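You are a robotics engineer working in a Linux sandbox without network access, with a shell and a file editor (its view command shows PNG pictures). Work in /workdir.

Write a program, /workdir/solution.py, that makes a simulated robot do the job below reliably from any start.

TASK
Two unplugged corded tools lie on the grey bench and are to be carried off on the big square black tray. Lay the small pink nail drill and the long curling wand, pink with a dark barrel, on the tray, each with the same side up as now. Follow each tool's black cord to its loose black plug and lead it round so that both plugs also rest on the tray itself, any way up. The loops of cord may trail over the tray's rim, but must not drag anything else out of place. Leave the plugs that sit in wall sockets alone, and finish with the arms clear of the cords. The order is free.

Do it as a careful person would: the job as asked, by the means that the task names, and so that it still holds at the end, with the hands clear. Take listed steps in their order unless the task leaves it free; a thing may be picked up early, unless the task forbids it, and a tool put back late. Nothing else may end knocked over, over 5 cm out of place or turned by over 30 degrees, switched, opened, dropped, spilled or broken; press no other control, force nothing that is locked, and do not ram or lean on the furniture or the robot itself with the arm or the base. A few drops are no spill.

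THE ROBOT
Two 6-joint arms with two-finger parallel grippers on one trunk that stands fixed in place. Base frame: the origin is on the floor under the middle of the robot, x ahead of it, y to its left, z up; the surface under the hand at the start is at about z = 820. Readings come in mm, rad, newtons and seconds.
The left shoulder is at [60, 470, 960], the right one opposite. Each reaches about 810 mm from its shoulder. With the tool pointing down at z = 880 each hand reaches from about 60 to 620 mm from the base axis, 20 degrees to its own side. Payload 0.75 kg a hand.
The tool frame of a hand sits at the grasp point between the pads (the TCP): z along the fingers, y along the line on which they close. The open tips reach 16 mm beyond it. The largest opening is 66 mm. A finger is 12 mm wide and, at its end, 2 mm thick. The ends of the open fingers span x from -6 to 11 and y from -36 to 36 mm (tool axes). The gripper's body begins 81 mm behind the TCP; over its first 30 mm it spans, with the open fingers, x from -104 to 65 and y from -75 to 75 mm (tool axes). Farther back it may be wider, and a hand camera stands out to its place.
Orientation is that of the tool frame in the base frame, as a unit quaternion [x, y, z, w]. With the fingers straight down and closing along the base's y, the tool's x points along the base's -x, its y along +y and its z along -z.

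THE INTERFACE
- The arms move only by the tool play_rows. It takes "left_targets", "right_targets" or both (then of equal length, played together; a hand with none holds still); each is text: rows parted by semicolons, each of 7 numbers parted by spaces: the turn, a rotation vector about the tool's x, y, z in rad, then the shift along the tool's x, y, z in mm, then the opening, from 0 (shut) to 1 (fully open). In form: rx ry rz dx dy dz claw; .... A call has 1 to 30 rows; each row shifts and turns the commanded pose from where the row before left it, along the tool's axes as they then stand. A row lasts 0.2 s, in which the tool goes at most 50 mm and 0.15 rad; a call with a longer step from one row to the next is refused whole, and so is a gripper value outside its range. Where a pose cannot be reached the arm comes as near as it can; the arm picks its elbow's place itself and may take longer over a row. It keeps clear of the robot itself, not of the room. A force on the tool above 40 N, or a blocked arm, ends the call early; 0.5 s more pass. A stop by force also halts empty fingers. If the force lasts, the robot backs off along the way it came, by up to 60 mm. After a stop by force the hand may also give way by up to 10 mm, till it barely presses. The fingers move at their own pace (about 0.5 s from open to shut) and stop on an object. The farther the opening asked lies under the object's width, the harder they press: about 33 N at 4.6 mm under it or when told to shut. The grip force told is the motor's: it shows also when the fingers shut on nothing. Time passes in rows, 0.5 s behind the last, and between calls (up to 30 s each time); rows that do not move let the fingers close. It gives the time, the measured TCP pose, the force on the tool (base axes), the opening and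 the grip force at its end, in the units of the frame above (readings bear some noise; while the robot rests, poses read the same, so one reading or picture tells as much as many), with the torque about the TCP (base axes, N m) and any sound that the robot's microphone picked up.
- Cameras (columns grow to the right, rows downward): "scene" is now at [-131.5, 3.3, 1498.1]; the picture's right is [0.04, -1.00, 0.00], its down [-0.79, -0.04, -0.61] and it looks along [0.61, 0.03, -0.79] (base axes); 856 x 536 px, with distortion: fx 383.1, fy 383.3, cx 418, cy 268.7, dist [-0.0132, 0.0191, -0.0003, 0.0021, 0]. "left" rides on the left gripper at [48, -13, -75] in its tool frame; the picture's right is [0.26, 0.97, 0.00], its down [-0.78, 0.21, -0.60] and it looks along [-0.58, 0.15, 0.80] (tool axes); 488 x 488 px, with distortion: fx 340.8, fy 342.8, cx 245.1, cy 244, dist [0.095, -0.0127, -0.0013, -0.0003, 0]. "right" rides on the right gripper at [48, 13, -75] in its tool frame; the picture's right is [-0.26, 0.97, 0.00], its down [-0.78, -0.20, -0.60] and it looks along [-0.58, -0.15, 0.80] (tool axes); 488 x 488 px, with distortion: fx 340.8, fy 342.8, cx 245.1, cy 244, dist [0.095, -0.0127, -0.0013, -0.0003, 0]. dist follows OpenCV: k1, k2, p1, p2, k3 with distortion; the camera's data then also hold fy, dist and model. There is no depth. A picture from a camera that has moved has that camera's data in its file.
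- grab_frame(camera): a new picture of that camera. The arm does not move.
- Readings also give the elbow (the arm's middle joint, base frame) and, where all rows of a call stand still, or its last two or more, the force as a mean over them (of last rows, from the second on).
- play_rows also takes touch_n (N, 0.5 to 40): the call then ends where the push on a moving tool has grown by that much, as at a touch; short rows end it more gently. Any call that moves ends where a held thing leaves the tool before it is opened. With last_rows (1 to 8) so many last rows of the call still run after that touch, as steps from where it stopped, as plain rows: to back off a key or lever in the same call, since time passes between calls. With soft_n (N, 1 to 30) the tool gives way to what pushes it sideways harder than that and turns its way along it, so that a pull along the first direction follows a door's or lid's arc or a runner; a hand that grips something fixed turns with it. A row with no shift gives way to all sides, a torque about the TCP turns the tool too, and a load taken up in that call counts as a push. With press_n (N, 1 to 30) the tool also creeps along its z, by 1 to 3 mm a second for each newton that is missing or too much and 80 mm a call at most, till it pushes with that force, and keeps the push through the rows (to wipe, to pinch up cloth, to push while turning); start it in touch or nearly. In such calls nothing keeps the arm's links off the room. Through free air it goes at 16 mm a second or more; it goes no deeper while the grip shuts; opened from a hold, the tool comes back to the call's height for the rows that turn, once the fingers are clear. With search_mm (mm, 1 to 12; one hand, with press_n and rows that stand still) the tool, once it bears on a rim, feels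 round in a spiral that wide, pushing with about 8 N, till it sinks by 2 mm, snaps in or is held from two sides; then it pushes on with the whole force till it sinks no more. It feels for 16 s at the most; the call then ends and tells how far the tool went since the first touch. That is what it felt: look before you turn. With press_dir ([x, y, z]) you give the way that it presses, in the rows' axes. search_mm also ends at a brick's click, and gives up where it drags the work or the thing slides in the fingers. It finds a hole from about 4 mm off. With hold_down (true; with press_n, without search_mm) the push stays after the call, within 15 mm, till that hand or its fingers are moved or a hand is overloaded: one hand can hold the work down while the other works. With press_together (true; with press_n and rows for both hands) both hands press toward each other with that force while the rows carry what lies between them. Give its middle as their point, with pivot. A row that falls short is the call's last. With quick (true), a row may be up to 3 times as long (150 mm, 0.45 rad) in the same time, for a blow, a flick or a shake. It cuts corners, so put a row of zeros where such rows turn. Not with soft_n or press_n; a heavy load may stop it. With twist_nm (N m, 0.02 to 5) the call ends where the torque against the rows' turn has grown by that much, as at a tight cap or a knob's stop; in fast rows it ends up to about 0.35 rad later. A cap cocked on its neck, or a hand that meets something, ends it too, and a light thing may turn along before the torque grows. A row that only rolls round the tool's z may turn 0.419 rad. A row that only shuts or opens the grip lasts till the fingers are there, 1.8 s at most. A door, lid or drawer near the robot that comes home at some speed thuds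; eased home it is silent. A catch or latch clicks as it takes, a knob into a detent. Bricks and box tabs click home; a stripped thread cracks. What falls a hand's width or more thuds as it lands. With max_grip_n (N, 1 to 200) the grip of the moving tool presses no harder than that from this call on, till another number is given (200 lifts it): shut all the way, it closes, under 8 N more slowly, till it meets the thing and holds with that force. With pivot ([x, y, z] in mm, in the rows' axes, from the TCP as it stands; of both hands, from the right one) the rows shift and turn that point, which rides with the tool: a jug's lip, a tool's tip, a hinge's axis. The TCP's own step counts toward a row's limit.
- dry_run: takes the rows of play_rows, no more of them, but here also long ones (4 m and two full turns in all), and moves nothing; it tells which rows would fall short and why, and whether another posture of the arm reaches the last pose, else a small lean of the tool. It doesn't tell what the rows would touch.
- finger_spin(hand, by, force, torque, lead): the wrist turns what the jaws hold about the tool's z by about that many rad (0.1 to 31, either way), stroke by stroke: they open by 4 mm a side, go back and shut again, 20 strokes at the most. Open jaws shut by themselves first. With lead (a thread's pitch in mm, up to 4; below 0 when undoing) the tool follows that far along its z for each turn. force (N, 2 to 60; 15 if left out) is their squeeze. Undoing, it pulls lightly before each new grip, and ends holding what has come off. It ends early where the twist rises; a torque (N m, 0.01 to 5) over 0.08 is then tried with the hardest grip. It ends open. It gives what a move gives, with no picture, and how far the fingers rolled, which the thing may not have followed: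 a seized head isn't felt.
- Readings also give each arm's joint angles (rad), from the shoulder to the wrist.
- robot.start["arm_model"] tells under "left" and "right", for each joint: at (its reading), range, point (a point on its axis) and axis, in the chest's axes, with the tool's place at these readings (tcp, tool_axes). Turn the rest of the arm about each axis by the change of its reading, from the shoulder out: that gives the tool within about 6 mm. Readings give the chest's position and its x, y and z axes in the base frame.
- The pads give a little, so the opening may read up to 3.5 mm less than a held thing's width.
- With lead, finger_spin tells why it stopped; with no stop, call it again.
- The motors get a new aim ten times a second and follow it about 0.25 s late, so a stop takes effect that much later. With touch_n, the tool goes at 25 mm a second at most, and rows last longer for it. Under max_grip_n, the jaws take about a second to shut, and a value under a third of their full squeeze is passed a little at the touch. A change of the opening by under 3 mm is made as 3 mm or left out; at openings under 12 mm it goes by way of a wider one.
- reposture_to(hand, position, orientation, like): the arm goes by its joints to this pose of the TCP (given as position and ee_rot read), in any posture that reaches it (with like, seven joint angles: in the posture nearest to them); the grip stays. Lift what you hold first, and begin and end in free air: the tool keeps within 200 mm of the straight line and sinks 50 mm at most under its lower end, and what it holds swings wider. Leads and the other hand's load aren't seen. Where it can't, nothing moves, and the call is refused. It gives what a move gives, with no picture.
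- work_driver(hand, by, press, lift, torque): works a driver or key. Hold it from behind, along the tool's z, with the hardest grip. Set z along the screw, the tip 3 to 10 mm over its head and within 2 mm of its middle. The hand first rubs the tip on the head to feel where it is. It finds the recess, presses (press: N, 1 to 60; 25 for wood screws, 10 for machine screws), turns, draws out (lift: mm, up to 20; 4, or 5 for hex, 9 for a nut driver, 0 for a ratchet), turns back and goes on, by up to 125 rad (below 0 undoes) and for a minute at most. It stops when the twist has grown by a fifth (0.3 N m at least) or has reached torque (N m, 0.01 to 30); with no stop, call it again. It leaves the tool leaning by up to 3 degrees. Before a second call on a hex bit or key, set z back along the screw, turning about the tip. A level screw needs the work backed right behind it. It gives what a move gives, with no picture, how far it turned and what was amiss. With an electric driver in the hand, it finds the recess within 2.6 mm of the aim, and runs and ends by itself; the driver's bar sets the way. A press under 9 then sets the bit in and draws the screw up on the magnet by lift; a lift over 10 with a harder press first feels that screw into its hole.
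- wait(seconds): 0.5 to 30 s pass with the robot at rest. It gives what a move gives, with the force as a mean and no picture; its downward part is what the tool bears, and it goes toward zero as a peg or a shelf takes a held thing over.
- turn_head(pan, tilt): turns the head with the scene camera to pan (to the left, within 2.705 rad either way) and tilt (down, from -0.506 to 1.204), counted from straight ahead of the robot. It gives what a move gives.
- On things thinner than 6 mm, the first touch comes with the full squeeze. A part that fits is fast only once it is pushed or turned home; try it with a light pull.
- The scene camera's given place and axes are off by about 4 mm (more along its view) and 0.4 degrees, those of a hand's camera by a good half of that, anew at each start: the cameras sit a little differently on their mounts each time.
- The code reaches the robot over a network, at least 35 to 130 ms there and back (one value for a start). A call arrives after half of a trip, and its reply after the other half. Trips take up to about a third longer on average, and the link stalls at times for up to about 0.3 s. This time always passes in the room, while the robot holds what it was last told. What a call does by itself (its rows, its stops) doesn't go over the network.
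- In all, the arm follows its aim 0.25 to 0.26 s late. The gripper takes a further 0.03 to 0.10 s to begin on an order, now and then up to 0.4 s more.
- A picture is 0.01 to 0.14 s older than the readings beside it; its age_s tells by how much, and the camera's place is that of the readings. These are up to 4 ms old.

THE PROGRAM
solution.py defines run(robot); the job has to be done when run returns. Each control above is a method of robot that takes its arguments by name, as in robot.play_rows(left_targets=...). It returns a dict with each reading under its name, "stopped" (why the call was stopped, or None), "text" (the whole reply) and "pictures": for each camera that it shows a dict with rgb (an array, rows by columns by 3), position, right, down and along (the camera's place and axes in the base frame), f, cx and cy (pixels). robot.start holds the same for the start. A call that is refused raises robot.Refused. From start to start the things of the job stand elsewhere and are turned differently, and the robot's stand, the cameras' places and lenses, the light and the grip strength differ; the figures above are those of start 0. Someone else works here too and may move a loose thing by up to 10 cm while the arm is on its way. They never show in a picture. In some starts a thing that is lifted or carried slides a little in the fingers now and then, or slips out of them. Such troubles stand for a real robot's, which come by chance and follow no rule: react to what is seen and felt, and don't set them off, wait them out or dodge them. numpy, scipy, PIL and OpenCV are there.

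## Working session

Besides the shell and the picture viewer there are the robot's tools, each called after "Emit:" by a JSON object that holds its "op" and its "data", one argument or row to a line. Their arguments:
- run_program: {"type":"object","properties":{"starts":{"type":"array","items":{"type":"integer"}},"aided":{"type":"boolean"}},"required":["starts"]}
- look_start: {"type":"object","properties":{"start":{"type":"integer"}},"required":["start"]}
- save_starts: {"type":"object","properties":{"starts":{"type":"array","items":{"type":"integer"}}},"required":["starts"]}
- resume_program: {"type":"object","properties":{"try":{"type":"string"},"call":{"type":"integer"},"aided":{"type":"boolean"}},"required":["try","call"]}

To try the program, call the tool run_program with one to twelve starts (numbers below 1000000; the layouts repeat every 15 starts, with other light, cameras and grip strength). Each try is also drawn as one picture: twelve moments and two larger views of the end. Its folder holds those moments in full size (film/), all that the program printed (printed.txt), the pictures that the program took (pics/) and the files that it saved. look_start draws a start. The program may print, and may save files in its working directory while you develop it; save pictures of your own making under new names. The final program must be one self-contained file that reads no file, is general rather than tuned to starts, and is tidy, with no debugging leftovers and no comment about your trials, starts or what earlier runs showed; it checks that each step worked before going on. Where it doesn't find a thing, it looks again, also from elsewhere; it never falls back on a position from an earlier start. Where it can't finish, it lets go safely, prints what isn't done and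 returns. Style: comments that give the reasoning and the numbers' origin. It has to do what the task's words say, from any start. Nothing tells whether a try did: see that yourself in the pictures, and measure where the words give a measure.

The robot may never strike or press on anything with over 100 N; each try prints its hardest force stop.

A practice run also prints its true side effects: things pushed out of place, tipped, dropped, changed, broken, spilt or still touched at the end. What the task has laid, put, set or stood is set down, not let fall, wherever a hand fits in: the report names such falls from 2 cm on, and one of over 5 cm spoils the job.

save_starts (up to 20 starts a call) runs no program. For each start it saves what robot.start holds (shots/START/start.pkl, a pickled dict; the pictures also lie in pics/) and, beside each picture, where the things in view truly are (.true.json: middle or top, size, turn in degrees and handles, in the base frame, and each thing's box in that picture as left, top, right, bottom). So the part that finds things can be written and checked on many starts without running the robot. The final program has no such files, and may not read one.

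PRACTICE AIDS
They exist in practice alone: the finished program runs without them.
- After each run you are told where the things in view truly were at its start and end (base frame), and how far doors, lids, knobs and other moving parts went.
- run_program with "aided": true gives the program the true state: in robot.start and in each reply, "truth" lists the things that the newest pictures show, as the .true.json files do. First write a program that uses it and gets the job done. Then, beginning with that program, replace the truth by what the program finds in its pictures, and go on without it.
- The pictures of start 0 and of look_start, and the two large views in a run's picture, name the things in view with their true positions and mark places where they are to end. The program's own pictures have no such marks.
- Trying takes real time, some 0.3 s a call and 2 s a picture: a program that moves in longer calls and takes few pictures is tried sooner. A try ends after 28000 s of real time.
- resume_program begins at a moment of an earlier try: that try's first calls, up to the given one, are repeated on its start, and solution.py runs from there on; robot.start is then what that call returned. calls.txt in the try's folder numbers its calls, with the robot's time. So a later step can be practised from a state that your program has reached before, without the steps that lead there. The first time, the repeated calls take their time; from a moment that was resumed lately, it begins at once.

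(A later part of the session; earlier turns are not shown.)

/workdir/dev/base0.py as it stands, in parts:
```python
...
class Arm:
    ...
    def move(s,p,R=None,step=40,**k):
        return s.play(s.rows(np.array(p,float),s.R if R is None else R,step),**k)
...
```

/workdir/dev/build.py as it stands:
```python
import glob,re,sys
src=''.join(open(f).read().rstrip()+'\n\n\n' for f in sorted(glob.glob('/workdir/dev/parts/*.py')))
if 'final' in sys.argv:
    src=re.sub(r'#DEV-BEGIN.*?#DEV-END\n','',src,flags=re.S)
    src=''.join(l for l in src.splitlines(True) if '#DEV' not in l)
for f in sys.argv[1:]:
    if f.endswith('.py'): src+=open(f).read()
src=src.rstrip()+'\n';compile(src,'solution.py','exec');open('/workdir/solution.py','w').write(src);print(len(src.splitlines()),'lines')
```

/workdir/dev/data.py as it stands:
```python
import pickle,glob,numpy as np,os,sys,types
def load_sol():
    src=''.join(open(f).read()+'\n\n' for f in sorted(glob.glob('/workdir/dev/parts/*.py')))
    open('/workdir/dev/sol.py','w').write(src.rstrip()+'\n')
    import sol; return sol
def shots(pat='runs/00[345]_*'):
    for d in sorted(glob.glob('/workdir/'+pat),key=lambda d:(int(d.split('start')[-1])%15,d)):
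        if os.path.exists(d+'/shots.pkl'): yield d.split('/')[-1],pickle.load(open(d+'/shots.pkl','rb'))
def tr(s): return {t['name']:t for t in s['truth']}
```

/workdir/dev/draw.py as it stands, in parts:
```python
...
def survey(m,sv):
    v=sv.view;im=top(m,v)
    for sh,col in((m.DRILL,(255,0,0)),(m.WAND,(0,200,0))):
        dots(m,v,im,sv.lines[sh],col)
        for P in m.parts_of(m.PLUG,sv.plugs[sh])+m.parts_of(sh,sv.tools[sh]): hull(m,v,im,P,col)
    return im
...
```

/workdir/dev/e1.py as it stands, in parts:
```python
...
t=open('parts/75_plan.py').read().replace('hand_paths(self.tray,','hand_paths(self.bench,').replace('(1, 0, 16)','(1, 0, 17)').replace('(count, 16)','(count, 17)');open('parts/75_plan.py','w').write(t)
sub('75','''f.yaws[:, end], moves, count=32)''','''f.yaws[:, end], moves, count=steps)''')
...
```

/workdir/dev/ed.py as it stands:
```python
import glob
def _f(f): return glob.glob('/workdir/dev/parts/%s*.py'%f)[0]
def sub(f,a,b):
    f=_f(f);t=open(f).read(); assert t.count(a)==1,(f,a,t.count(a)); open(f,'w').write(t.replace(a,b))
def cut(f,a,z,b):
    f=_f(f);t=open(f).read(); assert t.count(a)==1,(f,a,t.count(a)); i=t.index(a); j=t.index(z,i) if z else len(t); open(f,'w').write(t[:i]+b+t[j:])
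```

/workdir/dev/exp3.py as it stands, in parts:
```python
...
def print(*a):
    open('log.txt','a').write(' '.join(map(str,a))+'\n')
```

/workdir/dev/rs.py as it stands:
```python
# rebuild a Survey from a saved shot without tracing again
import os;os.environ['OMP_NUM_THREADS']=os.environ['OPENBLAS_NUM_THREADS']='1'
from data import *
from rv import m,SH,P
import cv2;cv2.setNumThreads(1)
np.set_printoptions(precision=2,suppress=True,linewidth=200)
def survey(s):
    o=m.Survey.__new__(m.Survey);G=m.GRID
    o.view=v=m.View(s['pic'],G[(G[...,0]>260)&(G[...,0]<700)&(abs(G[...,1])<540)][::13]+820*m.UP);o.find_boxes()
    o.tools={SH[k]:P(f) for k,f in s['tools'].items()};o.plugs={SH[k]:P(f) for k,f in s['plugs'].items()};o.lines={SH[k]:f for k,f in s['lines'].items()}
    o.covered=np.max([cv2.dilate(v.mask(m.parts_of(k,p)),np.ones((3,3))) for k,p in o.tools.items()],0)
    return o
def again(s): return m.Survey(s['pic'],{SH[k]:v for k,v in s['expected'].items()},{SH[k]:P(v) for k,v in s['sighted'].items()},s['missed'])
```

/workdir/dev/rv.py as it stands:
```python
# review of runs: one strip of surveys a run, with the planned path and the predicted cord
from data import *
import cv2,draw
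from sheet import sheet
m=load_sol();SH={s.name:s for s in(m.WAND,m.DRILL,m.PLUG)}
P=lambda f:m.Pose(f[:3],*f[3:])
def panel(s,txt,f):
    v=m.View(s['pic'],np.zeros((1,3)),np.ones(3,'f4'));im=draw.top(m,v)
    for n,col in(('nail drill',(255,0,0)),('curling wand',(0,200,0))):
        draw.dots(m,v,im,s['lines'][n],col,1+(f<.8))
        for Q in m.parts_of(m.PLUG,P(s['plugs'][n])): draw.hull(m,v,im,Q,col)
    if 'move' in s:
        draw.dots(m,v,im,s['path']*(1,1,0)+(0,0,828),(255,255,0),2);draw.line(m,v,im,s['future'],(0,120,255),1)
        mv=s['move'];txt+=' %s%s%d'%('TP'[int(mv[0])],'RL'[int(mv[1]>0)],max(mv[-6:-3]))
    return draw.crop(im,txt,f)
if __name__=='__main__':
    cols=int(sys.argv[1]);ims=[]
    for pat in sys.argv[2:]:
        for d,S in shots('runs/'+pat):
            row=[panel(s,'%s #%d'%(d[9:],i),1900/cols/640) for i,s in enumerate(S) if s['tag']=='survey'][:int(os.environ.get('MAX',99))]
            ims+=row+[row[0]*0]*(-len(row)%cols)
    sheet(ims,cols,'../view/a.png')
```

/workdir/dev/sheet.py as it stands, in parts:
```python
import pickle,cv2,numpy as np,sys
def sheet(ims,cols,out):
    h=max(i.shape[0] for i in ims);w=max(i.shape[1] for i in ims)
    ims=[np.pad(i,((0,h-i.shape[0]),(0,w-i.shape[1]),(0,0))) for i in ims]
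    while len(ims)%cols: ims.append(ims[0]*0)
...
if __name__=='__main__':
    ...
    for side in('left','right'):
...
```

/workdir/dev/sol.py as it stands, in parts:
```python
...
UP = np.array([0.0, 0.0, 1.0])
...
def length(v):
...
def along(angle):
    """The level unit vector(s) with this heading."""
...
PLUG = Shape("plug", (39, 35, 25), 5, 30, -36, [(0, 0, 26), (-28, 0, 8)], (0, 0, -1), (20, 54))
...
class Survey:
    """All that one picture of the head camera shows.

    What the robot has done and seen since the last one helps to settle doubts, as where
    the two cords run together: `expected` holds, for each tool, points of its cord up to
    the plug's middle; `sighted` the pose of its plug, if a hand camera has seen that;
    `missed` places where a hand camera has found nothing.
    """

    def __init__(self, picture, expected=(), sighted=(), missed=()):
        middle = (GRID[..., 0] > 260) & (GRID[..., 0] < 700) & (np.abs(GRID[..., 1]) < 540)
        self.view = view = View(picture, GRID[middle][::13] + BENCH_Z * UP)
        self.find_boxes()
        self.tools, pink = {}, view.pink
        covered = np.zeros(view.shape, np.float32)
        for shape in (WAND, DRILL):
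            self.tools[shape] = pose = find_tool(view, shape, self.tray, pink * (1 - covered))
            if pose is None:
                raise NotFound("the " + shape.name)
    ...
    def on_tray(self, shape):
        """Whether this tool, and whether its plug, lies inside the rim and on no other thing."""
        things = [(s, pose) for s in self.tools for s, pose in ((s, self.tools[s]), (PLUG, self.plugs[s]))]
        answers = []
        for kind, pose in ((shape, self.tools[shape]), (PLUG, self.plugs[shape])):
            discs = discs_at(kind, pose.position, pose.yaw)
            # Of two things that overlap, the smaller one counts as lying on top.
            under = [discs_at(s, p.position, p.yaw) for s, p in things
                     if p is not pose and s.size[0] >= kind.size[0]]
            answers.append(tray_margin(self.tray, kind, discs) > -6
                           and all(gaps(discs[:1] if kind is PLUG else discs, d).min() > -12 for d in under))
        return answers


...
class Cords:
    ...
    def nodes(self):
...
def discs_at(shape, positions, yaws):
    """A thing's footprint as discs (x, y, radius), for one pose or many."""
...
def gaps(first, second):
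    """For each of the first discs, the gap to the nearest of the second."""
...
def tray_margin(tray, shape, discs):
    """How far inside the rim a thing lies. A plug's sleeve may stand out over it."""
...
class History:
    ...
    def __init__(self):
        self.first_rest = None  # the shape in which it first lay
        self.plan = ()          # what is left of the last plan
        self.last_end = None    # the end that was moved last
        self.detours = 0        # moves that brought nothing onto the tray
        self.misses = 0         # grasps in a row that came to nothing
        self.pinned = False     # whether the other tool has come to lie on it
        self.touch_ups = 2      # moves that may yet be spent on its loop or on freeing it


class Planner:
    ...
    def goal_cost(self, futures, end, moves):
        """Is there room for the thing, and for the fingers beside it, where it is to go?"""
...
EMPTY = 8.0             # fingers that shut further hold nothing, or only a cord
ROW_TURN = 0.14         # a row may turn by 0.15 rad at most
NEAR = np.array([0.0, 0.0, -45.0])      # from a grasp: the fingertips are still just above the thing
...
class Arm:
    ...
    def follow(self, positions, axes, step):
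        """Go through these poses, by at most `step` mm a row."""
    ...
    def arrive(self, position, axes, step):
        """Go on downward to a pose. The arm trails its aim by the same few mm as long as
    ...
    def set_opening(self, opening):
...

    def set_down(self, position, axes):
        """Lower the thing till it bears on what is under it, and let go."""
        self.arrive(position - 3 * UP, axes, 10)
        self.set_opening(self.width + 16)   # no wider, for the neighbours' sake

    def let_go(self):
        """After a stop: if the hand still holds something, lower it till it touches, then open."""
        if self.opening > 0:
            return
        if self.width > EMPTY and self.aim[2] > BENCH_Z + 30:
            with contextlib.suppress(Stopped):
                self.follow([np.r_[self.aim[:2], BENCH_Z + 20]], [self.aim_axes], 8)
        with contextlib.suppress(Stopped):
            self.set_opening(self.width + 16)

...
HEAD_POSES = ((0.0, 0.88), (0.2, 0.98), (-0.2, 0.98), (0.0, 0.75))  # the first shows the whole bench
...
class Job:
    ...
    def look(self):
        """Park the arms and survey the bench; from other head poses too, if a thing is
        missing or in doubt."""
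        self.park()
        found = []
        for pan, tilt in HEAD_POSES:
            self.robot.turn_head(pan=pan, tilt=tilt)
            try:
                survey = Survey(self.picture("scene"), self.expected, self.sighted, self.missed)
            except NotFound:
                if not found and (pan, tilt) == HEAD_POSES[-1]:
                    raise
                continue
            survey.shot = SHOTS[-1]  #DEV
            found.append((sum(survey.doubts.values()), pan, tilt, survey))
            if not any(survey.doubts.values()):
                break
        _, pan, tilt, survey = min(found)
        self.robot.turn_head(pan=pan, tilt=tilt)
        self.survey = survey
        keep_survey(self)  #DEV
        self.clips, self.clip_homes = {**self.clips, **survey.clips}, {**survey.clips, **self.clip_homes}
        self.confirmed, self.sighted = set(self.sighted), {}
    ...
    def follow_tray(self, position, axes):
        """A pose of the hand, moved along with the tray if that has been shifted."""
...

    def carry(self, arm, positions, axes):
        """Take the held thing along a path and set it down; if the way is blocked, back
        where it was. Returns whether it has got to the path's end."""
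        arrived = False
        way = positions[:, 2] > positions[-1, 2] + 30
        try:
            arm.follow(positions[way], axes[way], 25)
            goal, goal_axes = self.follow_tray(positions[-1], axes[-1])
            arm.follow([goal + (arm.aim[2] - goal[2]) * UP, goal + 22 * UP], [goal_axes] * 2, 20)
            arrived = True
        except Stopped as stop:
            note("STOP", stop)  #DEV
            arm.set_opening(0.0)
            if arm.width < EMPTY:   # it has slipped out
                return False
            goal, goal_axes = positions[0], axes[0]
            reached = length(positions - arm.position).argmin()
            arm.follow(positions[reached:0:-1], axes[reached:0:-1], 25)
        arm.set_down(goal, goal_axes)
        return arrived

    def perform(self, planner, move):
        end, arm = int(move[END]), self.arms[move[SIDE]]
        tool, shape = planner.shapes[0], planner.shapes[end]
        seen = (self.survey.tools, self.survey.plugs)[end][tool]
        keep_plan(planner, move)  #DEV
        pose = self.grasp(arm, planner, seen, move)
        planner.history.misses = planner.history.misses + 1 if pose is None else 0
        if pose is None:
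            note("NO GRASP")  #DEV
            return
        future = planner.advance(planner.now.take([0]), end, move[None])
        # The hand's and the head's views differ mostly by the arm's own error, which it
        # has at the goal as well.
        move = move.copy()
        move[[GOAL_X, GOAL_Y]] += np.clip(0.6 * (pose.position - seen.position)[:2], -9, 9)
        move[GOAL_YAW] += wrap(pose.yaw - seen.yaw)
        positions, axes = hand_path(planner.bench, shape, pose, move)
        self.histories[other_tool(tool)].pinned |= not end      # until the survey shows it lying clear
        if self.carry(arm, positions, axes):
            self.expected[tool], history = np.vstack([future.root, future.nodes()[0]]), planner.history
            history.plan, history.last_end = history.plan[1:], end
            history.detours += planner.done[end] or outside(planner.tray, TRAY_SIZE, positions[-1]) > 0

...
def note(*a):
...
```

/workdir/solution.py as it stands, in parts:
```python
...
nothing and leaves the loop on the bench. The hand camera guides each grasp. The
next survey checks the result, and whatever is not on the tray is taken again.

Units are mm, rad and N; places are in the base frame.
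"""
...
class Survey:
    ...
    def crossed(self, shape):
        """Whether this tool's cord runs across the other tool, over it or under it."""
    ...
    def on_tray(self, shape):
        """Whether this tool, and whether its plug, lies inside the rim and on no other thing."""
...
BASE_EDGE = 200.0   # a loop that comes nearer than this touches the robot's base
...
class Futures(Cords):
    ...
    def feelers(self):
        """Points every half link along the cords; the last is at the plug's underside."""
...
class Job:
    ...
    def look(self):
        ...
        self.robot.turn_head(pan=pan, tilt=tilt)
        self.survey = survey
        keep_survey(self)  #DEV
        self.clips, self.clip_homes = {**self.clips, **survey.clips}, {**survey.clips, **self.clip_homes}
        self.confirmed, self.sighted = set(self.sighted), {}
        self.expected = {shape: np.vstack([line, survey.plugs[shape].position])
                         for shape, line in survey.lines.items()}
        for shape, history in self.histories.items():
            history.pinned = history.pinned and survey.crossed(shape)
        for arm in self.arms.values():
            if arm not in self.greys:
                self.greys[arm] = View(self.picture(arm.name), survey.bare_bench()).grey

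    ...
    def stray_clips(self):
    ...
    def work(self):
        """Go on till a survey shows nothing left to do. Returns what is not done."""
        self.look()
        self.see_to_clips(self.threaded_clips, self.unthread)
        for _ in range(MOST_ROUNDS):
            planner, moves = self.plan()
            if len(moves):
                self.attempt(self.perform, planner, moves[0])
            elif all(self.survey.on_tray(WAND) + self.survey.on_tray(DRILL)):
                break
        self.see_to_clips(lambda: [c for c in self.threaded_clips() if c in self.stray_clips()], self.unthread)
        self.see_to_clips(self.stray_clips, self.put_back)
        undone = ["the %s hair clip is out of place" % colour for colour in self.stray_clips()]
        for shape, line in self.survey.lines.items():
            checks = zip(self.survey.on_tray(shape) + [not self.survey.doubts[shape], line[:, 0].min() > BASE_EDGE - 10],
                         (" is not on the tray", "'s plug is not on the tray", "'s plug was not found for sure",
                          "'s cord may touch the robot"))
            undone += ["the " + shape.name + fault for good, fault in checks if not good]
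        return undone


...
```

```bash
cd /workdir/dev && sed -n 128,162p parts/75_plan.py; ls ../ | head -50; ls ../runs 2>/dev/null | tail; cat ev.py t23.py
```

```text
        over = rng.random(count) < 0.15 + 0.15 * end
        via = self.now.nodes()[0, rng.integers(LINKS, size=count)] - (self.now.places[0, end] + goals) / 2
        via += np.c_[rng.normal(0, 60, (count, 2)), rng.uniform(120 + 60 * end, 300 + 300 * end, count)]
        moves[np.ix_(over, [VIA_X, VIA_Y, VIA_Z])] = via[over]
        m[DESCENT] = CLEARANCE + sometimes(0.5, rng.random(count) * (m[VIA_Z] - CLEARANCE))
        return moves

    def goal_cost(self, futures, end, moves):
        """Is there room for the thing, and for the fingers beside it, where it is to go?"""
        shape, goals, yaws = self.shapes[end], moves[:, [GOAL_X, GOAL_Y, END]] * (1, 1, 0), moves[:, GOAL_YAW]
        discs = discs_at(shape, goals, yaws)
        margin = tray_margin(self.tray, shape, discs)
        cost = np.where(margin > 0, 5 * ramp(margin, 18 + 14 * end, 0) ** 2, np.inf)
        free = ((self.bench.room[cell_of(discs)] - discs[..., 2]).min(-1) > 12)
        cost[free] = 0.0
        cost += (0.8 + 2.5 * self.history.detours) * (free | self.done[end])
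        fingers = [shape.grasp * (1, 0, 0) + (0, side * (shape.size[1] / 2 + 6), 9) for side in (-1, 1)]
        bulk = np.hstack([discs, fingers @ turn_z(yaws).swapaxes(1, 2) + goals[:, None]])
        partner = discs_at(self.shapes[1 - end], futures.places[:, 1 - end], futures.yaws[:, 1 - end])
        room = np.minimum(gaps(bulk, partner), gaps(bulk, self.bench.others)).min(1)
        if self.wand is not None:
            room = np.minimum(room, gaps(bulk, discs_at(WAND, self.wand.position, self.wand.yaw)).min(1) - 6)
        on_cord = ramp(gaps(discs, self.bench.other_cord).min(1), 12, -4)
        return cost + np.where(room > -4, 5 * ramp(room, 20, -4) ** 2, np.inf) + 2.5 * on_cord

    def hand_cost(self, futures, end, moves, count):
        """Can the arm make the move, with a sound grasp and without touching anything?"""
        shape, yaws = self.shapes[end], futures.yaws[:, end]
        positions, axes = hand_paths(self.bench, shape, futures.places[:, end], yaws, moves, count=count)
        turned = axes @ axes[:, :1].swapaxes(-1, -2)
        lean, roll = np.arccos(-axes[:, [0, -1], 2, 2].clip(-1, 1)), np.abs(axes[:, [0, -1], 2, 1])
        dip = np.abs((turned[:, -1, 2] * along(yaws)).sum(-1))
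        cost = strain(moves[:, SIDE, None], positions, axes) + (0.8 * lean ** 2 + 8 * ramp(lean, 0.7, 1.0)).sum(1)
        # A tool has to land nearly level, or it tips over; a plug may land any way up.
        limits = {DRILL: (0.26, 0.1), WAND: (0.2, 0.04), PLUG: (0.6, 0.6)}[shape]
dev
pics
runs
shots
solution.py
start0
view
019_start49
020_start49
021_start0
021_start11
021_start13
021_start8
022_start161
022_start163
022_start169
022_start172
# truth-based summary of aided runs
from data import *
import re
def rot(a): a=np.radians(a);return np.array([[np.cos(a),-np.sin(a)],[np.sin(a),np.cos(a)]])
for pat in sys.argv[1:]:
  for d,S in shots('runs/'+pat):
    V=[s for s in S if s['tag']=='survey'];log=open('/workdir/runs/%s/log.txt'%d).read()
    out='%s moves %d nograsp %d stop %d |'%(d[9:],log.count('tray shift'),log.count('NO GRASP'),log.count('STOP'))
    if not V or not V[0]['truth']: print(out);continue
    A,B=max([s['truth'] for s in S[:3]],key=len),V[-1]['truth'];T=tr(V[-1]);t=T['serving tray']
    for n,k in(('curling wand','W'),('nail drill','D'),('curling wand plug','wp'),('nail drill plug','dp')):
        if n not in T: out+=' %s ?'%k;continue
        x=T[n];c=(np.array(x['centre'][:2])-t['centre'][:2])@rot(t['yaw'])
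        out+=' %s m%d z%d t%d f%d;'%(k,145-abs(c).max(),x['centre'][2],x.get('tilt',0),x['foot_top_z'][0])
    A=[x for s in S for x in s['truth']];mx=[x for x in A if x['name']=='colour mixer switch'][0]['centre'];o=np.round((np.array(mx[:2])-(604,43))/50)*50
    home={'sectioning clip':[(480,445,-93),(508,445,-91),(480,555,-92),(508,555,-85)],'colour scale':[(590,-475,-90)]};t0=tr(V[0])['serving tray'];home['serving tray']=[(*(t0['centre'][:2]-o),t0['yaw'])]
    for y in B:
        if y['name'] in home:
            x=min(home[y['name']],key=lambda x:np.linalg.norm(x[:2]+o-y['centre'][:2]))
            dd=np.linalg.norm(x[:2]+o-y['centre'][:2]);da=(y['yaw']-x[2]+180)%360-180
            if dd>8 or abs(da)>5 or y.get('tilt',0)>10: out+=' [%s %dmm %d° t%d]'%(y['name'].split()[1],dd,da,y.get('tilt',0))
    print(out)
# contact heights at set-down
import glob,re,numpy as np
for d in sorted(glob.glob('/workdir/runs/0[01]*')):
    if d[14:17]<'009': continue
    try:L=open(d+'/log.txt').read().split('\n')
    except: continue
    out=[]
    for i,l in enumerate(L):
        if l.startswith('close'): what=l.split()[2][0]
        if l.startswith('tray shift'):
            try:
                g=[np.array(x.replace(',',' ').split(),float) for x in re.findall(r'\[([^\]]*)\]',L[i+2])]
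                g0=[np.array(x.replace(',',' ').split(),float) for x in re.findall(r'\[([^\]]*)\]',L[i+1])]
                out.append('%s%d/%d(F%d)'%(what,g[0][2]+g[1][2]-(g0[0][2]-22),g[1][2],g[2][2]))
            except Exception as e: out.append('?')
    print(d[14:],*out)
```

```bash
cd /workdir/dev && sed -i 's#runs/0\[01\]\*#runs/0[012]*#' t23.py && python t23.py | tail -50; cut -c1-220 ../runs/022_start172/log.txt | grep -v "^    " 
```

```text
009_start15 c0/4(F4) p-1/6(F10) n3/12(F12) p0/11(F7)
009_start16 c1/5(F5) p-3/5(F6) n0/8(F9) p-1/6(F8)
009_start18 c3/8(F7) p0/11(F11) p-2/8(F4) c28/41(F25) p-1/8(F5) n0/8(F8)
009_start23 c0/6(F7) c-1/5(F8) c0/9(F6) c0/9(F5) c-1/8(F5) c0/11(F7) c27/39(F19) c2/2(F8) c3/1(F6) c2/11(F5) c1/6(F1) c0/-1(F6) c-1/2(F5) c2/7(F6)
009_start25 c4/10(F6) c0/7(F7) p-2/9(F5) p-1/7(F5) n-1/8(F8)
009_start26 c4/9(F8) p7/18(F19) n0/8(F8) p0/8(F10)
009_start27 c0/8(F10) c0/2(F4) c2/7(F12)
009_start28 p2/13(F15) c-3/2(F3) p-3/-4(F5) n2/2(F14)
009_start29 c1/7(F7) p-2/10(F6) n-1/7(F5) p0/9(F7) n9/5(F4)
010_start33 p-2/7(F5) c3/7(F5) n-1/7(F11) p-2/6(F10)
010_start38 c0/7(F11) p-1/7(F8) n0/7(F8) p0/11(F8)
010_start42 p-2/5(F6) c0/7(F2) p-1/7(F4) n5/14(F17) p0/9(F9)
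010_start44 p0/8(F9) c-1/1(F4) p-3/6(F4) n0/9(F9) p0/7(F5) c14/20(F20)
011_start33
012_start48 p-2/8(F6) c23/33(F17) c0/6(F7) p-2/7(F5) n-2/6(F5) p0/9(F8)
012_start49 c2/7(F7) p-1/7(F6) n0/8(F14) p-3/5(F4) n1/10(F12)
012_start53 c-2/4(F2) c0/6(F7) p-1/9(F6) n-1/6(F5) p-3/6(F5)
012_start59 p-1/10(F14) c10/18(F17) n-1/5(F4) p0/8(F5)
016_start110 c-2/2(F4) p4/14(F14) n0/7(F8) p-1/8(F7)
016_start122 c13/19(F15) p-2/8(F7) p1/11(F12) n-1/7(F7)
016_start126 c0/4(F5) p-1/6(F7) p0/4(F7) n-2/1(F6)
016_start128
016_start129 c2/7(F12) p-3/5(F5) n0/7(F9) p7/16(F15)
016_start157 p-2/9(F5) c30/48(F26) p-1/7(F8) n11/22(F28) n4/12(F18) p11/26(F28) p-2/7(F7) c29/47(F0) c13/14(F10) p-3/7(F5) c23/34(F2) c-3/4(F5)
017_start157
018_start4
019_start49
020_start49 c5/9(F9) p-2/5(F6) n-1/9(F11) p0/9(F11)
021_start0
021_start11
021_start13
021_start8
022_start161 c-1/4(F4) p2/13(F14) n-1/5(F4) p1/7(F11) p0/4(F15)
022_start163 p9/20(F19) p-2/8(F7) c0/3(F3) n0/9(F8) p-3/6(F5) p0/7(F13)
022_start169 c2/9(F8) p-2/8(F10) n0/9(F7) p-1/10(F8) p-1/5(F9) p1/14(F17)
022_start172 p-2/8(F5) c29/40(F21) n-2/6(F7) p-2/6(F6)
pairs [(-29.7, [392.0, -438.0], [562.0, 422.0]), (-24.5, [246.0, -232.0], [562.0, 422.0]), (-24.3, [348.0, -58.0], [562.0, 422.0])]
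doubts [0, 0] [('pi', 541, 549, -92), ('pu', 569, 551, -88), ('te', 538, 659, -93), ('ye', 571, 662, -84)]
SURVEY 0 ('curl', 0, 0, 264) ('nail', 0, 0, 460)
  attempt [(17.6, [1, 1, 0])]
  attempt [(15.6, [1, 0])]
  attempt [(14.6, [1, 0])]
PLAN curling wand 14.58 
close 3 plug [-9.7 -7.9 -1.2] -0.03 -0.03 match 0.88
close 4 plug [-1.6  3.2 -1.2] 0.00 0.10 match 0.94
tray shift [0. 0. 0.] 0.00
pairs [(-31.9, [338.0, 10.0], [562.0, 422.0]), (-21.7, [352.0, -58.0], [562.0, 422.0]), (-20.6, [312.0, -64.0], [562.0, 422.0])]
doubts [0, 0] [('pi', 541, 549, -92), ('pu', 569, 551, -88), ('te', 538, 659, -93), ('ye', 571, 662, -84)]
SURVEY 6 ('curl', 0, 1, 268) ('nail', 0, 0, 464)
  attempt [(9.9, [0])]
  attempt [(9.5, [0])]
  attempt [(9.1, [0])]
PLAN curling wand 9.07 
close 7 curling wand [-7.8 -3.4 -4.5] 0.02 0.00 match 0.87
close 8 curling wand [-5.8  4.1 -4.5] 0.02 0.00 match 0.88
tray shift [0. 0. 0.] 0.00
pairs [(-20.2, [384.0, 24.0], [562.0, 422.0]), (-16.4, [506.0, -42.0], [562.0, 422.0]), (-9.8, [376.0, -46.0], [562.0, 422.0])]
doubts [0, 0] [('pi', 541, 549, -92), ('pu', 569, 550, -88), ('te', 538, 659, -93), ('ye', 571, 662, -84)]
SURVEY 10 ('curl', 1, 1, 432) ('nail', 0, 0, 464)
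  attempt [(4.3, [0, 1])]
PLAN nail drill 4.26 
close 11 nail drill [-14.5  -3.7   0. ] 0.03 0.00 match 0.80
close 12 nail drill [ 3.3  0.3 -3. ] -0.00 0.00 match 0.80
tray shift [0. 0. 0.] 0.00
pairs [(-27.4, [382.0, 20.0], [558.0, 422.0]), (-19.2, [506.0, -42.0], [558.0, 422.0]), (-14.0, [376.0, -46.0], [558.0, 422.0])]
doubts [0, 0] [('pi', 541, 550, -92), ('pu', 569, 551, -88), ('te', 538, 659, -93), ('ye', 571, 662, -85)]
SURVEY 14 ('curl', 1, 1, 432) ('nail', 1, 0, 524)
  attempt [(1.9, [1])]
PLAN nail drill 1.91 
close 15 plug [-15.3  -4.6  -1.2] -0.03 0.00 match 0.95
close 16 plug [1.8 0.3 0. ] 0.00 -0.03 match 0.97
tray shift [0. 0. 0.] 0.00
pairs [(-27.6, [382.0, 18.0], [472.0, 138.0]), (-19.5, [506.0, -42.0], [472.0, 138.0]), (-17.9, [382.0, 18.0], [494.0, 188.0])]
doubts [0, 0] [('pi', 541, 549, -92), ('pu', 569, 551, -87), ('te', 538, 659, -93), ('ye', 571, 662, -84)]
SURVEY 18 ('curl', 1, 1, 432) ('nail', 1, 1, 508)
```

```bash
cd /workdir/dev && MAX=6 python rv.py 3 '022_start172'
```

```text
(no output)
```

View /workdir/view/a.png

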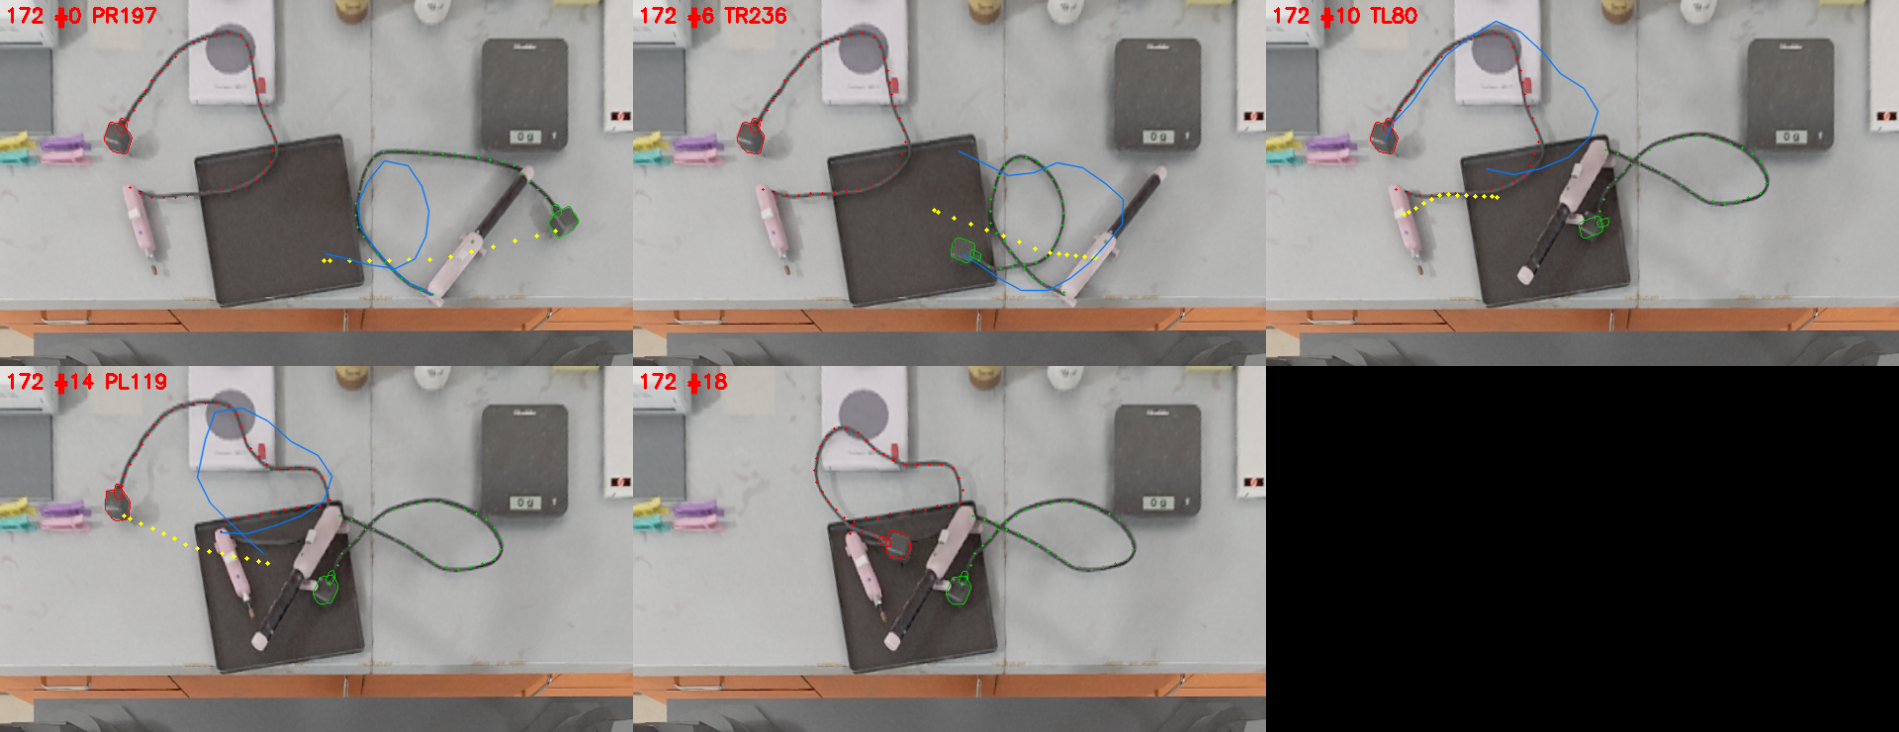

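```bash
cd /workdir && ls runs/022_start172 runs/022_start172/film; tail -5 runs/022_start172/printed.txt; cat runs/022_start172/calls.txt | cut -c1-110 | head -60; cat dev/data.py dev/t5.py
```

```text
runs/022_start172:
calls.txt
film
film.png
log.txt
pics
printed.txt
shots.pkl
solution.py

runs/022_start172/film:
00_0s.png
01_6s.png
02_50s.png
03_64s.png
04_70s.png
05_114s.png
06_132s.png
07_180s.png
08_190s.png
09_201s.png
10_230s.png
11_247s.png
Both tools and both plugs lie on the tray.
1 1.8 s play_rows
2 4.7 s play_rows
3 5.9 s turn_head
4 6.0 s grab_frame
5 12.5 s turn_head
6 12.7 s grab_frame
7 12.8 s grab_frame
8 44.7 s play_rows
9 45.5 s play_rows
10 45.6 s grab_frame
11 47.9 s play_rows
12 48.0 s grab_frame
13 49.7 s play_rows
14 51.0 s play_rows
15 57.7 s play_rows
16 63.7 s play_rows
17 63.8 s grab_frame
18 65.1 s play_rows
19 66.5 s play_rows
20 67.8 s play_rows
21 69.8 s play_rows
22 73.0 s play_rows
23 74.2 s turn_head
24 74.3 s grab_frame
25 79.5 s turn_head
26 114.1 s play_rows
27 115.0 s play_rows
28 115.1 s grab_frame
29 116.6 s play_rows
30 116.8 s grab_frame
31 118.1 s play_rows
32 119.5 s play_rows
33 126.2 s play_rows
34 131.5 s play_rows
35 131.6 s grab_frame
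36 132.9 s play_rows
37 134.3 s play_rows
38 135.6 s play_rows
39 137.6 s play_rows
40 141.0 s play_rows
41 142.2 s turn_head
42 142.3 s grab_frame
43 148.2 s turn_head
44 179.8 s play_rows
45 180.7 s play_rows
46 180.8 s grab_frame
47 182.3 s play_rows
48 182.4 s grab_frame
49 183.9 s play_rows
50 185.2 s play_rows
51 189.9 s play_rows
52 190.0 s grab_frame
53 191.3 s play_rows
54 192.7 s play_rows
55 194.8 s play_rows
56 196.8 s play_rows
57 199.3 s play_rows
58 200.4 s turn_head
59 200.5 s grab_frame
60 206.2 s turn_head
import pickle,glob,numpy as np,os,sys,types
def load_sol():
    src=''.join(open(f).read()+'\n\n' for f in sorted(glob.glob('/workdir/dev/parts/*.py')))
    open('/workdir/dev/sol.py','w').write(src.rstrip()+'\n')
    import sol; return sol
def shots(pat='runs/00[345]_*'):
    for d in sorted(glob.glob('/workdir/'+pat),key=lambda d:(int(d.split('start')[-1])%15,d)):
        if os.path.exists(d+'/shots.pkl'): yield d.split('/')[-1],pickle.load(open(d+'/shots.pkl','rb'))
def tr(s): return {t['name']:t for t in s['truth']}
from rs import *
import time,draw
from why import why
from sheet import sheet
from multiprocessing import Pool
def job(a):
    d,s=a;sv=m.Survey(s['pic']);im=draw.top(m,sv.view);txt=d[9:];wand=None
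    for sh in(m.WAND,m.DRILL)[:int(os.environ.get('N',2))]:
        m.LOG.clear();t=time.time();Pl=m.Planner(sv,sh,m.History(),np.random.default_rng(0),wand);c,plan=Pl.search()
        txt+='\n  %.1f %s %s %.0fs'%(c,' '.join('%s%s%d'%('TP'[int(v[0])],'RL'[int(v[1]>0)],max(v[-6:-3])) for v in plan),''.join(l[9:] for l in m.LOG),time.time()-t)
        if os.environ.get('WHY'): txt+='\n     '+why(m,Pl,plan,.45)
        f=draw.plan(m,sv,Pl,plan,im)
        wand=m.Pose(f.places[0,0],f.yaws[0,0])
    print(txt,flush=True);return draw.crop(im,d[9:],.75)
J=[(d,S[0]) for d,S in shots('runs/00[45]_*') if len(sys.argv)<2 or d[9:] in sys.argv[1:]]
sheet(Pool(2).map(job,J,1),4,'../view/a.png')
```

```bash
cd /workdir/dev && cat > t32.py <<'E'
from data import *
for d,S in shots('runs/022_start172'):
    for s in (S[0],S[-1]):
        print([t for t in s['truth'] if 'mixer' in t['name']])
E
python t32.py; python - <<'E'
import pickle,cv2
S=pickle.load(open('/workdir/runs/022_start172/shots.pkl','rb'))
import numpy as np
ims=[cv2.resize(S[i]['pic']['rgb'][130:330,300:500,::-1],None,fx=3,fy=3,interpolation=cv2.INTER_CUBIC) for i in (0,14,18)]
cv2.imwrite('/workdir/view/a.png',np.hstack(ims))
E
```

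```text
[]
[]
```

View /workdir/view/a.png

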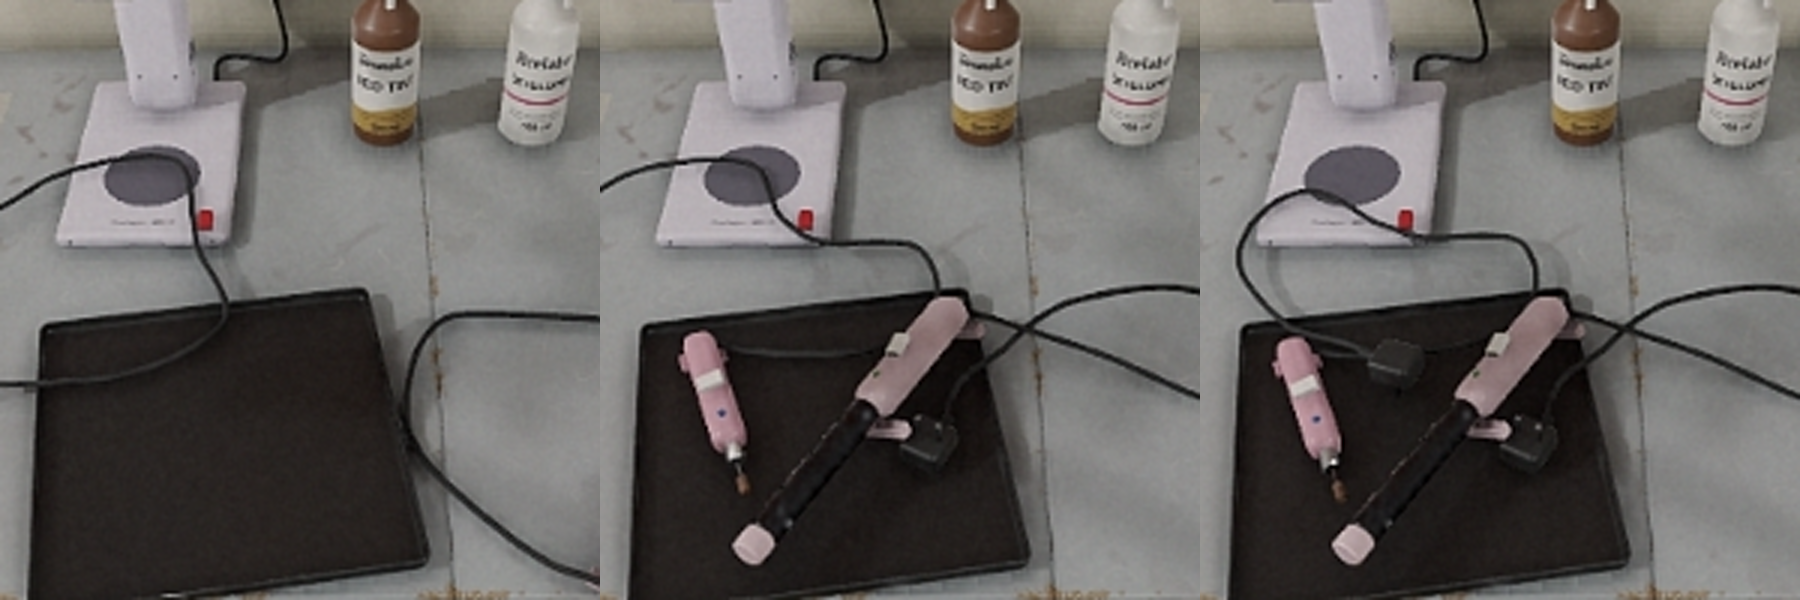

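```bash
cd /workdir/dev && cp -r parts parts_bak14 && cat > e1.py <<'E'
from ed import *
cut('80','    def set_down(self, position, axes):','    def let_go','''    def set_down(self, position, axes, dodge=None):
        """Lower the thing till it bears on what is under it, and let go. If that is more
        than a cord or two, it is first tried again, shifted by `dodge`. Returns whether it lies flat."""
        self.arrive(position - 3 * UP, axes, 10)
        flat = self.position[2] < position[2] + PROPPED
        note("landed", self.position[2] - position[2], dodge)  #DEV
        if not flat and dodge is not None:
            self.follow(position + np.outer((0, 1, 1), dodge) + np.outer((60, 60, 22), UP), [axes] * 3, 20)
            return self.set_down(position + dodge, axes)
        self.set_opening(self.width + 16)   # no wider, for the neighbours' sake
        return flat

''')
sub('80','ROW_TURN = 0.14 ','PROPPED = 18.0          # two cords under a thing raise it by 14 mm, a plug by over 22\nROW_TURN = 0.14 ')
sub('75','''    def hand_cost(self, futures, end, moves, count):''','''    def dodge(self, move):
        """The shift of a tool's goal that takes it as far from its plug as there is room
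        for. A plug that is dragged under the tool comes from where it lay."""
        shifts, moves = self.rng.uniform(-45, 45, (1000, 3)) * (1, 1, 0), np.tile(move, (1000, 1))
        moves[:, [GOAL_X, GOAL_Y]] += shifts[:, :2]
        across = along(move[GOAL_YAW] + np.pi / 2)
        toward_plug = across * np.sign((self.now.places[0, 1, :2] - move[[GOAL_X, GOAL_Y]]) @ across[:2])
        return shifts[np.argmin(2 * self.goal_cost(self.now, 0, moves) + shifts @ toward_plug)]

    def hand_cost(self, futures, end, moves, count):''')
sub('75','''        self.touch_ups = 2 ''','''        self.propped = False    # whether its tool was felt to land on something
        self.touch_ups = 2 ''')
cut('50','            # Of two things that overlap',None,'''            # Of two things that overlap, the smaller one counts as lying on top, unless the
            # hand has felt otherwise; then anything close by may be the prop.
            felt = kind in self.propped
            under = [discs_at(s, p.position, p.yaw) for s, p in things
                     if p is not pose and (felt or s not in self.propped and s.size[0] >= kind.size[0])]
            gap = min((gaps(discs[:1] if kind is PLUG else discs, d).min() for d in under), default=np.inf)
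            answers.append(tray_margin(self.tray, kind, discs) > -6 and gap > (5 if felt else -12))
        return answers
''')
sub('50','''`missed` places where a hand camera has found nothing.
    """

    def __init__(self, picture, expected=(), sighted=(), missed=()):
''','''`missed` places where a hand camera has found nothing; `propped` the tools that were
    felt to land on something.
    """

    def __init__(self, picture, expected=(), sighted=(), missed=(), propped=()):
        self.propped = propped
''')
sub('90','''        found = []
''','''        found, propped = [], [shape for shape, history in self.histories.items() if history.propped]
''')
sub('90','self.expected, self.sighted, self.missed)','self.expected, self.sighted, self.missed, propped)')
sub('90','''        self.robot.turn_head(pan=pan, tilt=tilt)
        self.survey = survey
''','''        if (pan, tilt) != head_pose:
            self.robot.turn_head(pan=pan, tilt=tilt)
        self.survey = survey
''')
sub('90','''        for pan, tilt in HEAD_POSES:
            self.robot.turn_head(pan=pan, tilt=tilt)''','''        for head_pose in HEAD_POSES:
            self.robot.turn_head(pan=head_pose[0], tilt=head_pose[1])''')
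sub('90','(pan, tilt) == HEAD_POSES[-1]','head_pose == HEAD_POSES[-1]')
sub('90','found.append((sum(survey.doubts.values()), pan, tilt, survey))','found.append((sum(survey.doubts.values()), *head_pose, survey))')
cut('90','    def carry(self, arm, positions, axes):','    def perform','''    def carry(self, arm, positions, axes, dodge=None):
        """Take the held thing along a path and set it down; if the way is blocked, back where
        it was. Returns whether it has got to the path's end, and whether it is left propped up."""
        way = positions[:, 2] > positions[-1, 2] + 30
        try:
            arm.follow(positions[way], axes[way], 25)
            goal, goal_axes = self.follow_tray(positions[-1], axes[-1])
            arm.follow([goal + (arm.aim[2] - goal[2]) * UP, goal + 22 * UP], [goal_axes] * 2, 20)
        except Stopped:
            note("STOP")  #DEV
            arm.set_opening(0.0)
            if arm.width < EMPTY:   # it has slipped out
                return False, False
            reached = length(positions - arm.position).argmin()
            arm.follow(positions[reached:0:-1], axes[reached:0:-1], 25)
            return False, not arm.set_down(positions[0], axes[0])
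        return True, not arm.set_down(goal, goal_axes, dodge)

''')
sub('90','''        if self.carry(arm, positions, axes):
            self.expected[tool], history = np.vstack([future.root, future.nodes()[0]]), planner.history
''','''        arrived, propped = self.carry(arm, positions, axes, dodge)
        history = planner.history
        history.propped = history.propped if end else propped
        if arrived:
            self.expected[tool] = np.vstack([future.root, future.nodes()[0]])
''')
sub('90','''        # The hand's and the head's views differ''','''        dodge = None if end else planner.dodge(move)
        # The hand's and the head's views differ''')
E
python e1.py && python build.py && awk 'length>120{print FILENAME": "FNR": "length}' parts/*.py | grep -v 99_ | while read l; do f=${l%%:*}; n=$(echo $l | cut -d: -f2); sed -n "${n}p" $f | grep -v '#DEV' | sed "s#^#$l #"; done
```

```text
2152 lines
parts/75_plan.py: 202: 121         tool, before, plug_before = discs_at(self.shapes[0], f.places[:, 0], f.yaws[:, 0]), f.feelers(), f.nodes()[:, -1]
parts/90_job.py: 286: 121             checks = zip(self.survey.on_tray(shape) + [not self.survey.doubts[shape], line[:, 0].min() > BASE_EDGE - 10],
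```

```bash
cd /workdir/dev && cat > e2.py <<'E'
from ed import *
sub('90','''            history.pinned = history.pinned and survey.crossed(shape)
''','''            history.pinned = history.pinned and survey.crossed(shape)
            history.propped = history.propped and not survey.on_tray(shape)[0]
''')
sub('75','''        tool, before, plug_before = discs_at(self.shapes[0], f.places[:, 0], f.yaws[:, 0]), f.feelers(), f.nodes()[:, -1]
''','''        tool = discs_at(self.shapes[0], f.places[:, 0], f.yaws[:, 0])
        before, plug_before = f.feelers(), f.nodes()[:, -1]
''')
cut('90','''        undone = ["the %s hair clip is out''','\n\ndef run','''        return self.faults()

    def faults(self):
        survey = self.survey
        faults = ["the %s hair clip is out of place" % colour for colour in self.stray_clips()]
        for shape, line in survey.lines.items():
            tool_on_tray, plug_on_tray = survey.on_tray(shape)
            checks = {"the %s is not lying on the tray": tool_on_tray,
                      "the %s's plug is not lying on the tray": plug_on_tray,
                      "the %s's plug was not found for sure": not survey.doubts[shape],
                      "the %s's cord may touch the robot": line[:, 0].min() > BASE_EDGE - 10}
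            faults += [fault % shape.name for fault, good in checks.items() if not good]
        return faults
''')
sub('00','''next survey checks the result, and whatever is not on the tray is taken again.
''','''next survey checks the result, and whatever is not on the tray is taken again.
Hair clips that a cord runs through are slid off it first, and put back at the end.
''')
E
python e2.py && python build.py && python -m pyflakes ../solution.py
```

```text
2161 lines
python3.13: No module named pyflakes
```

Emit:
{"op": "resume_program", "data": {
  "try": "022_start172",
  "call": 25,
  "aided": true
}}

```text
start 172: the program ran to its end; ended at 234 s after 53 calls; force stops 0; side effects: none; picture: runs/023_start172/film.png
truly, at the start (base frame, mm): nail drill middle [394.0, 388.0, 834.0], turned -164.0 degrees; serving tray middle [399.0, 112.0, 827.0], turned 9.0 degrees; curling wand middle [360.0, -282.0, 841.0], turned 52.0 degrees; curling wand plug middle [377.0, -443.0, 841.0], turned 115.0 degrees; nail drill plug middle [543.0, 421.0, 841.0], turned 73.0 degrees; nail drill switch middle [397.0, 390.0, 851.0], turned to -12.0 degrees (shut -12.0, open 12.0); curling wand switch middle [306.0, -239.0, 865.0], turned to -12.0 degrees (shut -12.0, open 12.0); nail drill bit middle [300.0, 361.0, 834.0], turned to -0.0 degrees (shut 0.0, open 360.0); curling wand cord middle [444.0, -192.0, 829.0]; nail drill cord middle [592.0, 250.0, 839.0]; colour mixer paddle middle [712.0, 205.0, 1083.0], turned to 0.0 degrees (shut 0.0, open 360.0); colour mixer switch middle [654.0, 143.0, 841.0], turned to -12.0 degrees (shut -12.0, open 12.0); sectioning clip lever middle [530.0, 545.0, 832.0], turned to -0.0 degrees (shut 0.0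, open 30.0); sectioning clip middle [530.0, 545.0, 821.0], turned -93.0 degrees; sectioning clip lever middle [558.0, 545.0, 832.0], turned to -0.0 degrees (shut 0.0, open 30.0); sectioning clip middle [558.0, 545.0, 821.0], turned -91.0 degrees
truly, at the end (base frame, mm): nail drill middle [477.0, 173.0, 855.0], turned -92.0 degrees; serving tray middle [397.0, 106.0, 827.0], turned 9.0 degrees; curling wand middle [406.0, 67.0, 845.0], turned 61.0 degrees; curling wand plug middle [329.0, 30.0, 845.0], turned 43.0 degrees; nail drill plug middle [443.0, 97.0, 842.0], turned 146.0 degrees; sectioning clip lever middle [530.0, 545.0, 832.0], turned to -0.0 degrees (shut 0.0, open 30.0); colour scale tare button middle [554.0, -430.0, 839.0], slid to -0.0 (shut 0.0, open 2.0); sectioning clip middle [530.0, 545.0, 821.0], turned -93.0 degrees; sectioning clip lever middle [558.0, 545.0, 832.0], turned to -0.0 degrees (shut 0.0, open 30.0); sectioning clip middle [558.0, 545.0, 821.0], turned -91.0 degrees; sectioning clip lever middle [530.0, 655.0, 832.0], turned to -0.0 degrees (shut 0.0, open 30.0); sectioning clip middle [530.0, 655.0, 821.0], turned -92.0 degrees; nail drill switch middle [480.0, 178.0, 871.0], turned to -12.0 degrees (shut -12.0, open 12.0); sectioning clip lever middle [558.0, 655.0, 832.0], turned to -0.0 degrees (shut 0.0, open 30.0); sectioning clip middle [558.0, 655.0, 821.0], turned -85.0 degrees; colour scale middle [640.0, -375.0, 829.0], turned -90.0 degrees
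truly, parts that move: nail drill switch turns from -12 (shut) to 12 (open) degrees: -12 at the start, -12 to -12 on the way, -12 at the end; curling wand switch turns from -12 (shut) to 12 (open) degrees: -12 at the start, -12 to -12 on the way, -12 at the end; nail drill bit turns from 0 (shut) to 360 (open) degrees: -0 at the start, -0 to -0 on the way, 0 at the end; colour mixer paddle turns from 0 (shut) to 360 (open) degrees: 0 at the start, 0 to 0 on the way, 0 at the end; colour mixer switch turns from -12 (shut) to 12 (open) degrees: -12 at the start, -12 to -12 on the way, -12 at the end; sectioning clip lever turns from 0 (shut) to 30 (open) degrees: -0 at the start, -0 to -0 on the way, -0 at the end; sectioning clip lever turns from 0 (shut) to 30 (open) degrees: -0 at the start, -0 to -0 on the way, -0 at the end; sectioning clip lever turns from 0 (shut) to 30 (open) degrees: -0 at the start, -0 to -0 on the way, -0 at the end
Both tools and both plugs lie on the tray.
```

```bash
cd /workdir/dev; python ev.py '023*'; cut -c1-220 ../runs/023_start172/log.txt | grep -v "^    [lr]" | grep -v "^pairs\|^doubts"; MAX=9 python rv.py 3 '023_start172'
```

```text
172 moves 3 nograsp 0 stop 0 | W m105 z845 t0 f824; D m55 z855 t14 f828; wp m65 z845 t9 f821; dp m100 z842 t68 f817;
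SURVEY 0 ('curl', 0, 1, 268) ('nail', 0, 0, 464)
  attempt [(12.2, [0])]
  attempt [(12.0, [0])]
  attempt [(11.6, [0])]
PLAN curling wand 11.57 
      [  0.    -1.     0.     0.     0.     0.01   0.06  -0.02 344.53 124.55   5.79  63.4   62.    77.06 173.36 -16.3    0.17]
close 3 curling wand [-5.6 -4.  -2. ] 0.04 0.00 match 0.92
close 4 curling wand [-4.5  1.  -5. ] 0.01 0.00 match 0.72
tray shift [0. 0. 0.] 0.00
landed 4.14 [ 5.87 43.38 -0.  ]
SURVEY 6 ('curl', 1, 1, 296) ('nail', 0, 0, 464)
  attempt [(5.7, [1, 0])]
PLAN nail drill 5.67 
      [  1.     1.     1.     0.     0.    -0.11   0.04   0.02 396.32 192.99  -1.78  62.    62.    62.   -41.1  -22.32   0.39] 
      [  0.     1.     1.     0.     0.    -0.04   0.01   0.03 493.13 170.73  -1.39  62.    62.    66.   -73.84 -36.14   0.36]
close 7 plug [-15.8  -4.5   1.2] 0.12 0.00 match 0.94
close 8 plug [ 1.1 -0.5  1.2] 0.00 0.00 match 0.97
tray shift [0. 0. 0.] 0.00
landed -2.75 None
SURVEY 10 ('curl', 1, 1, 300) ('nail', 0, 1, 440)
  attempt [(3.1, [0])]
PLAN nail drill 3.06 
      [  0.     1.     1.     0.     0.    -0.09   0.01   0.04 495.5  168.21  -1.39  62.    62.    62.   -31.69 -50.47   0.22]
close 11 nail drill [-14.3  -4.2  -0.5] 0.03 0.00 match 0.79
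close 12 nail drill [ 1.9  0.3 -2. ] -0.00 0.00 match 0.76
tray shift [0. 0. 0.] 0.00
landed 5.14 [26.02 27.37 -0.  ]
SURVEY 14 ('curl', 1, 1, 304) ('nail', 1, 1, 504)
```

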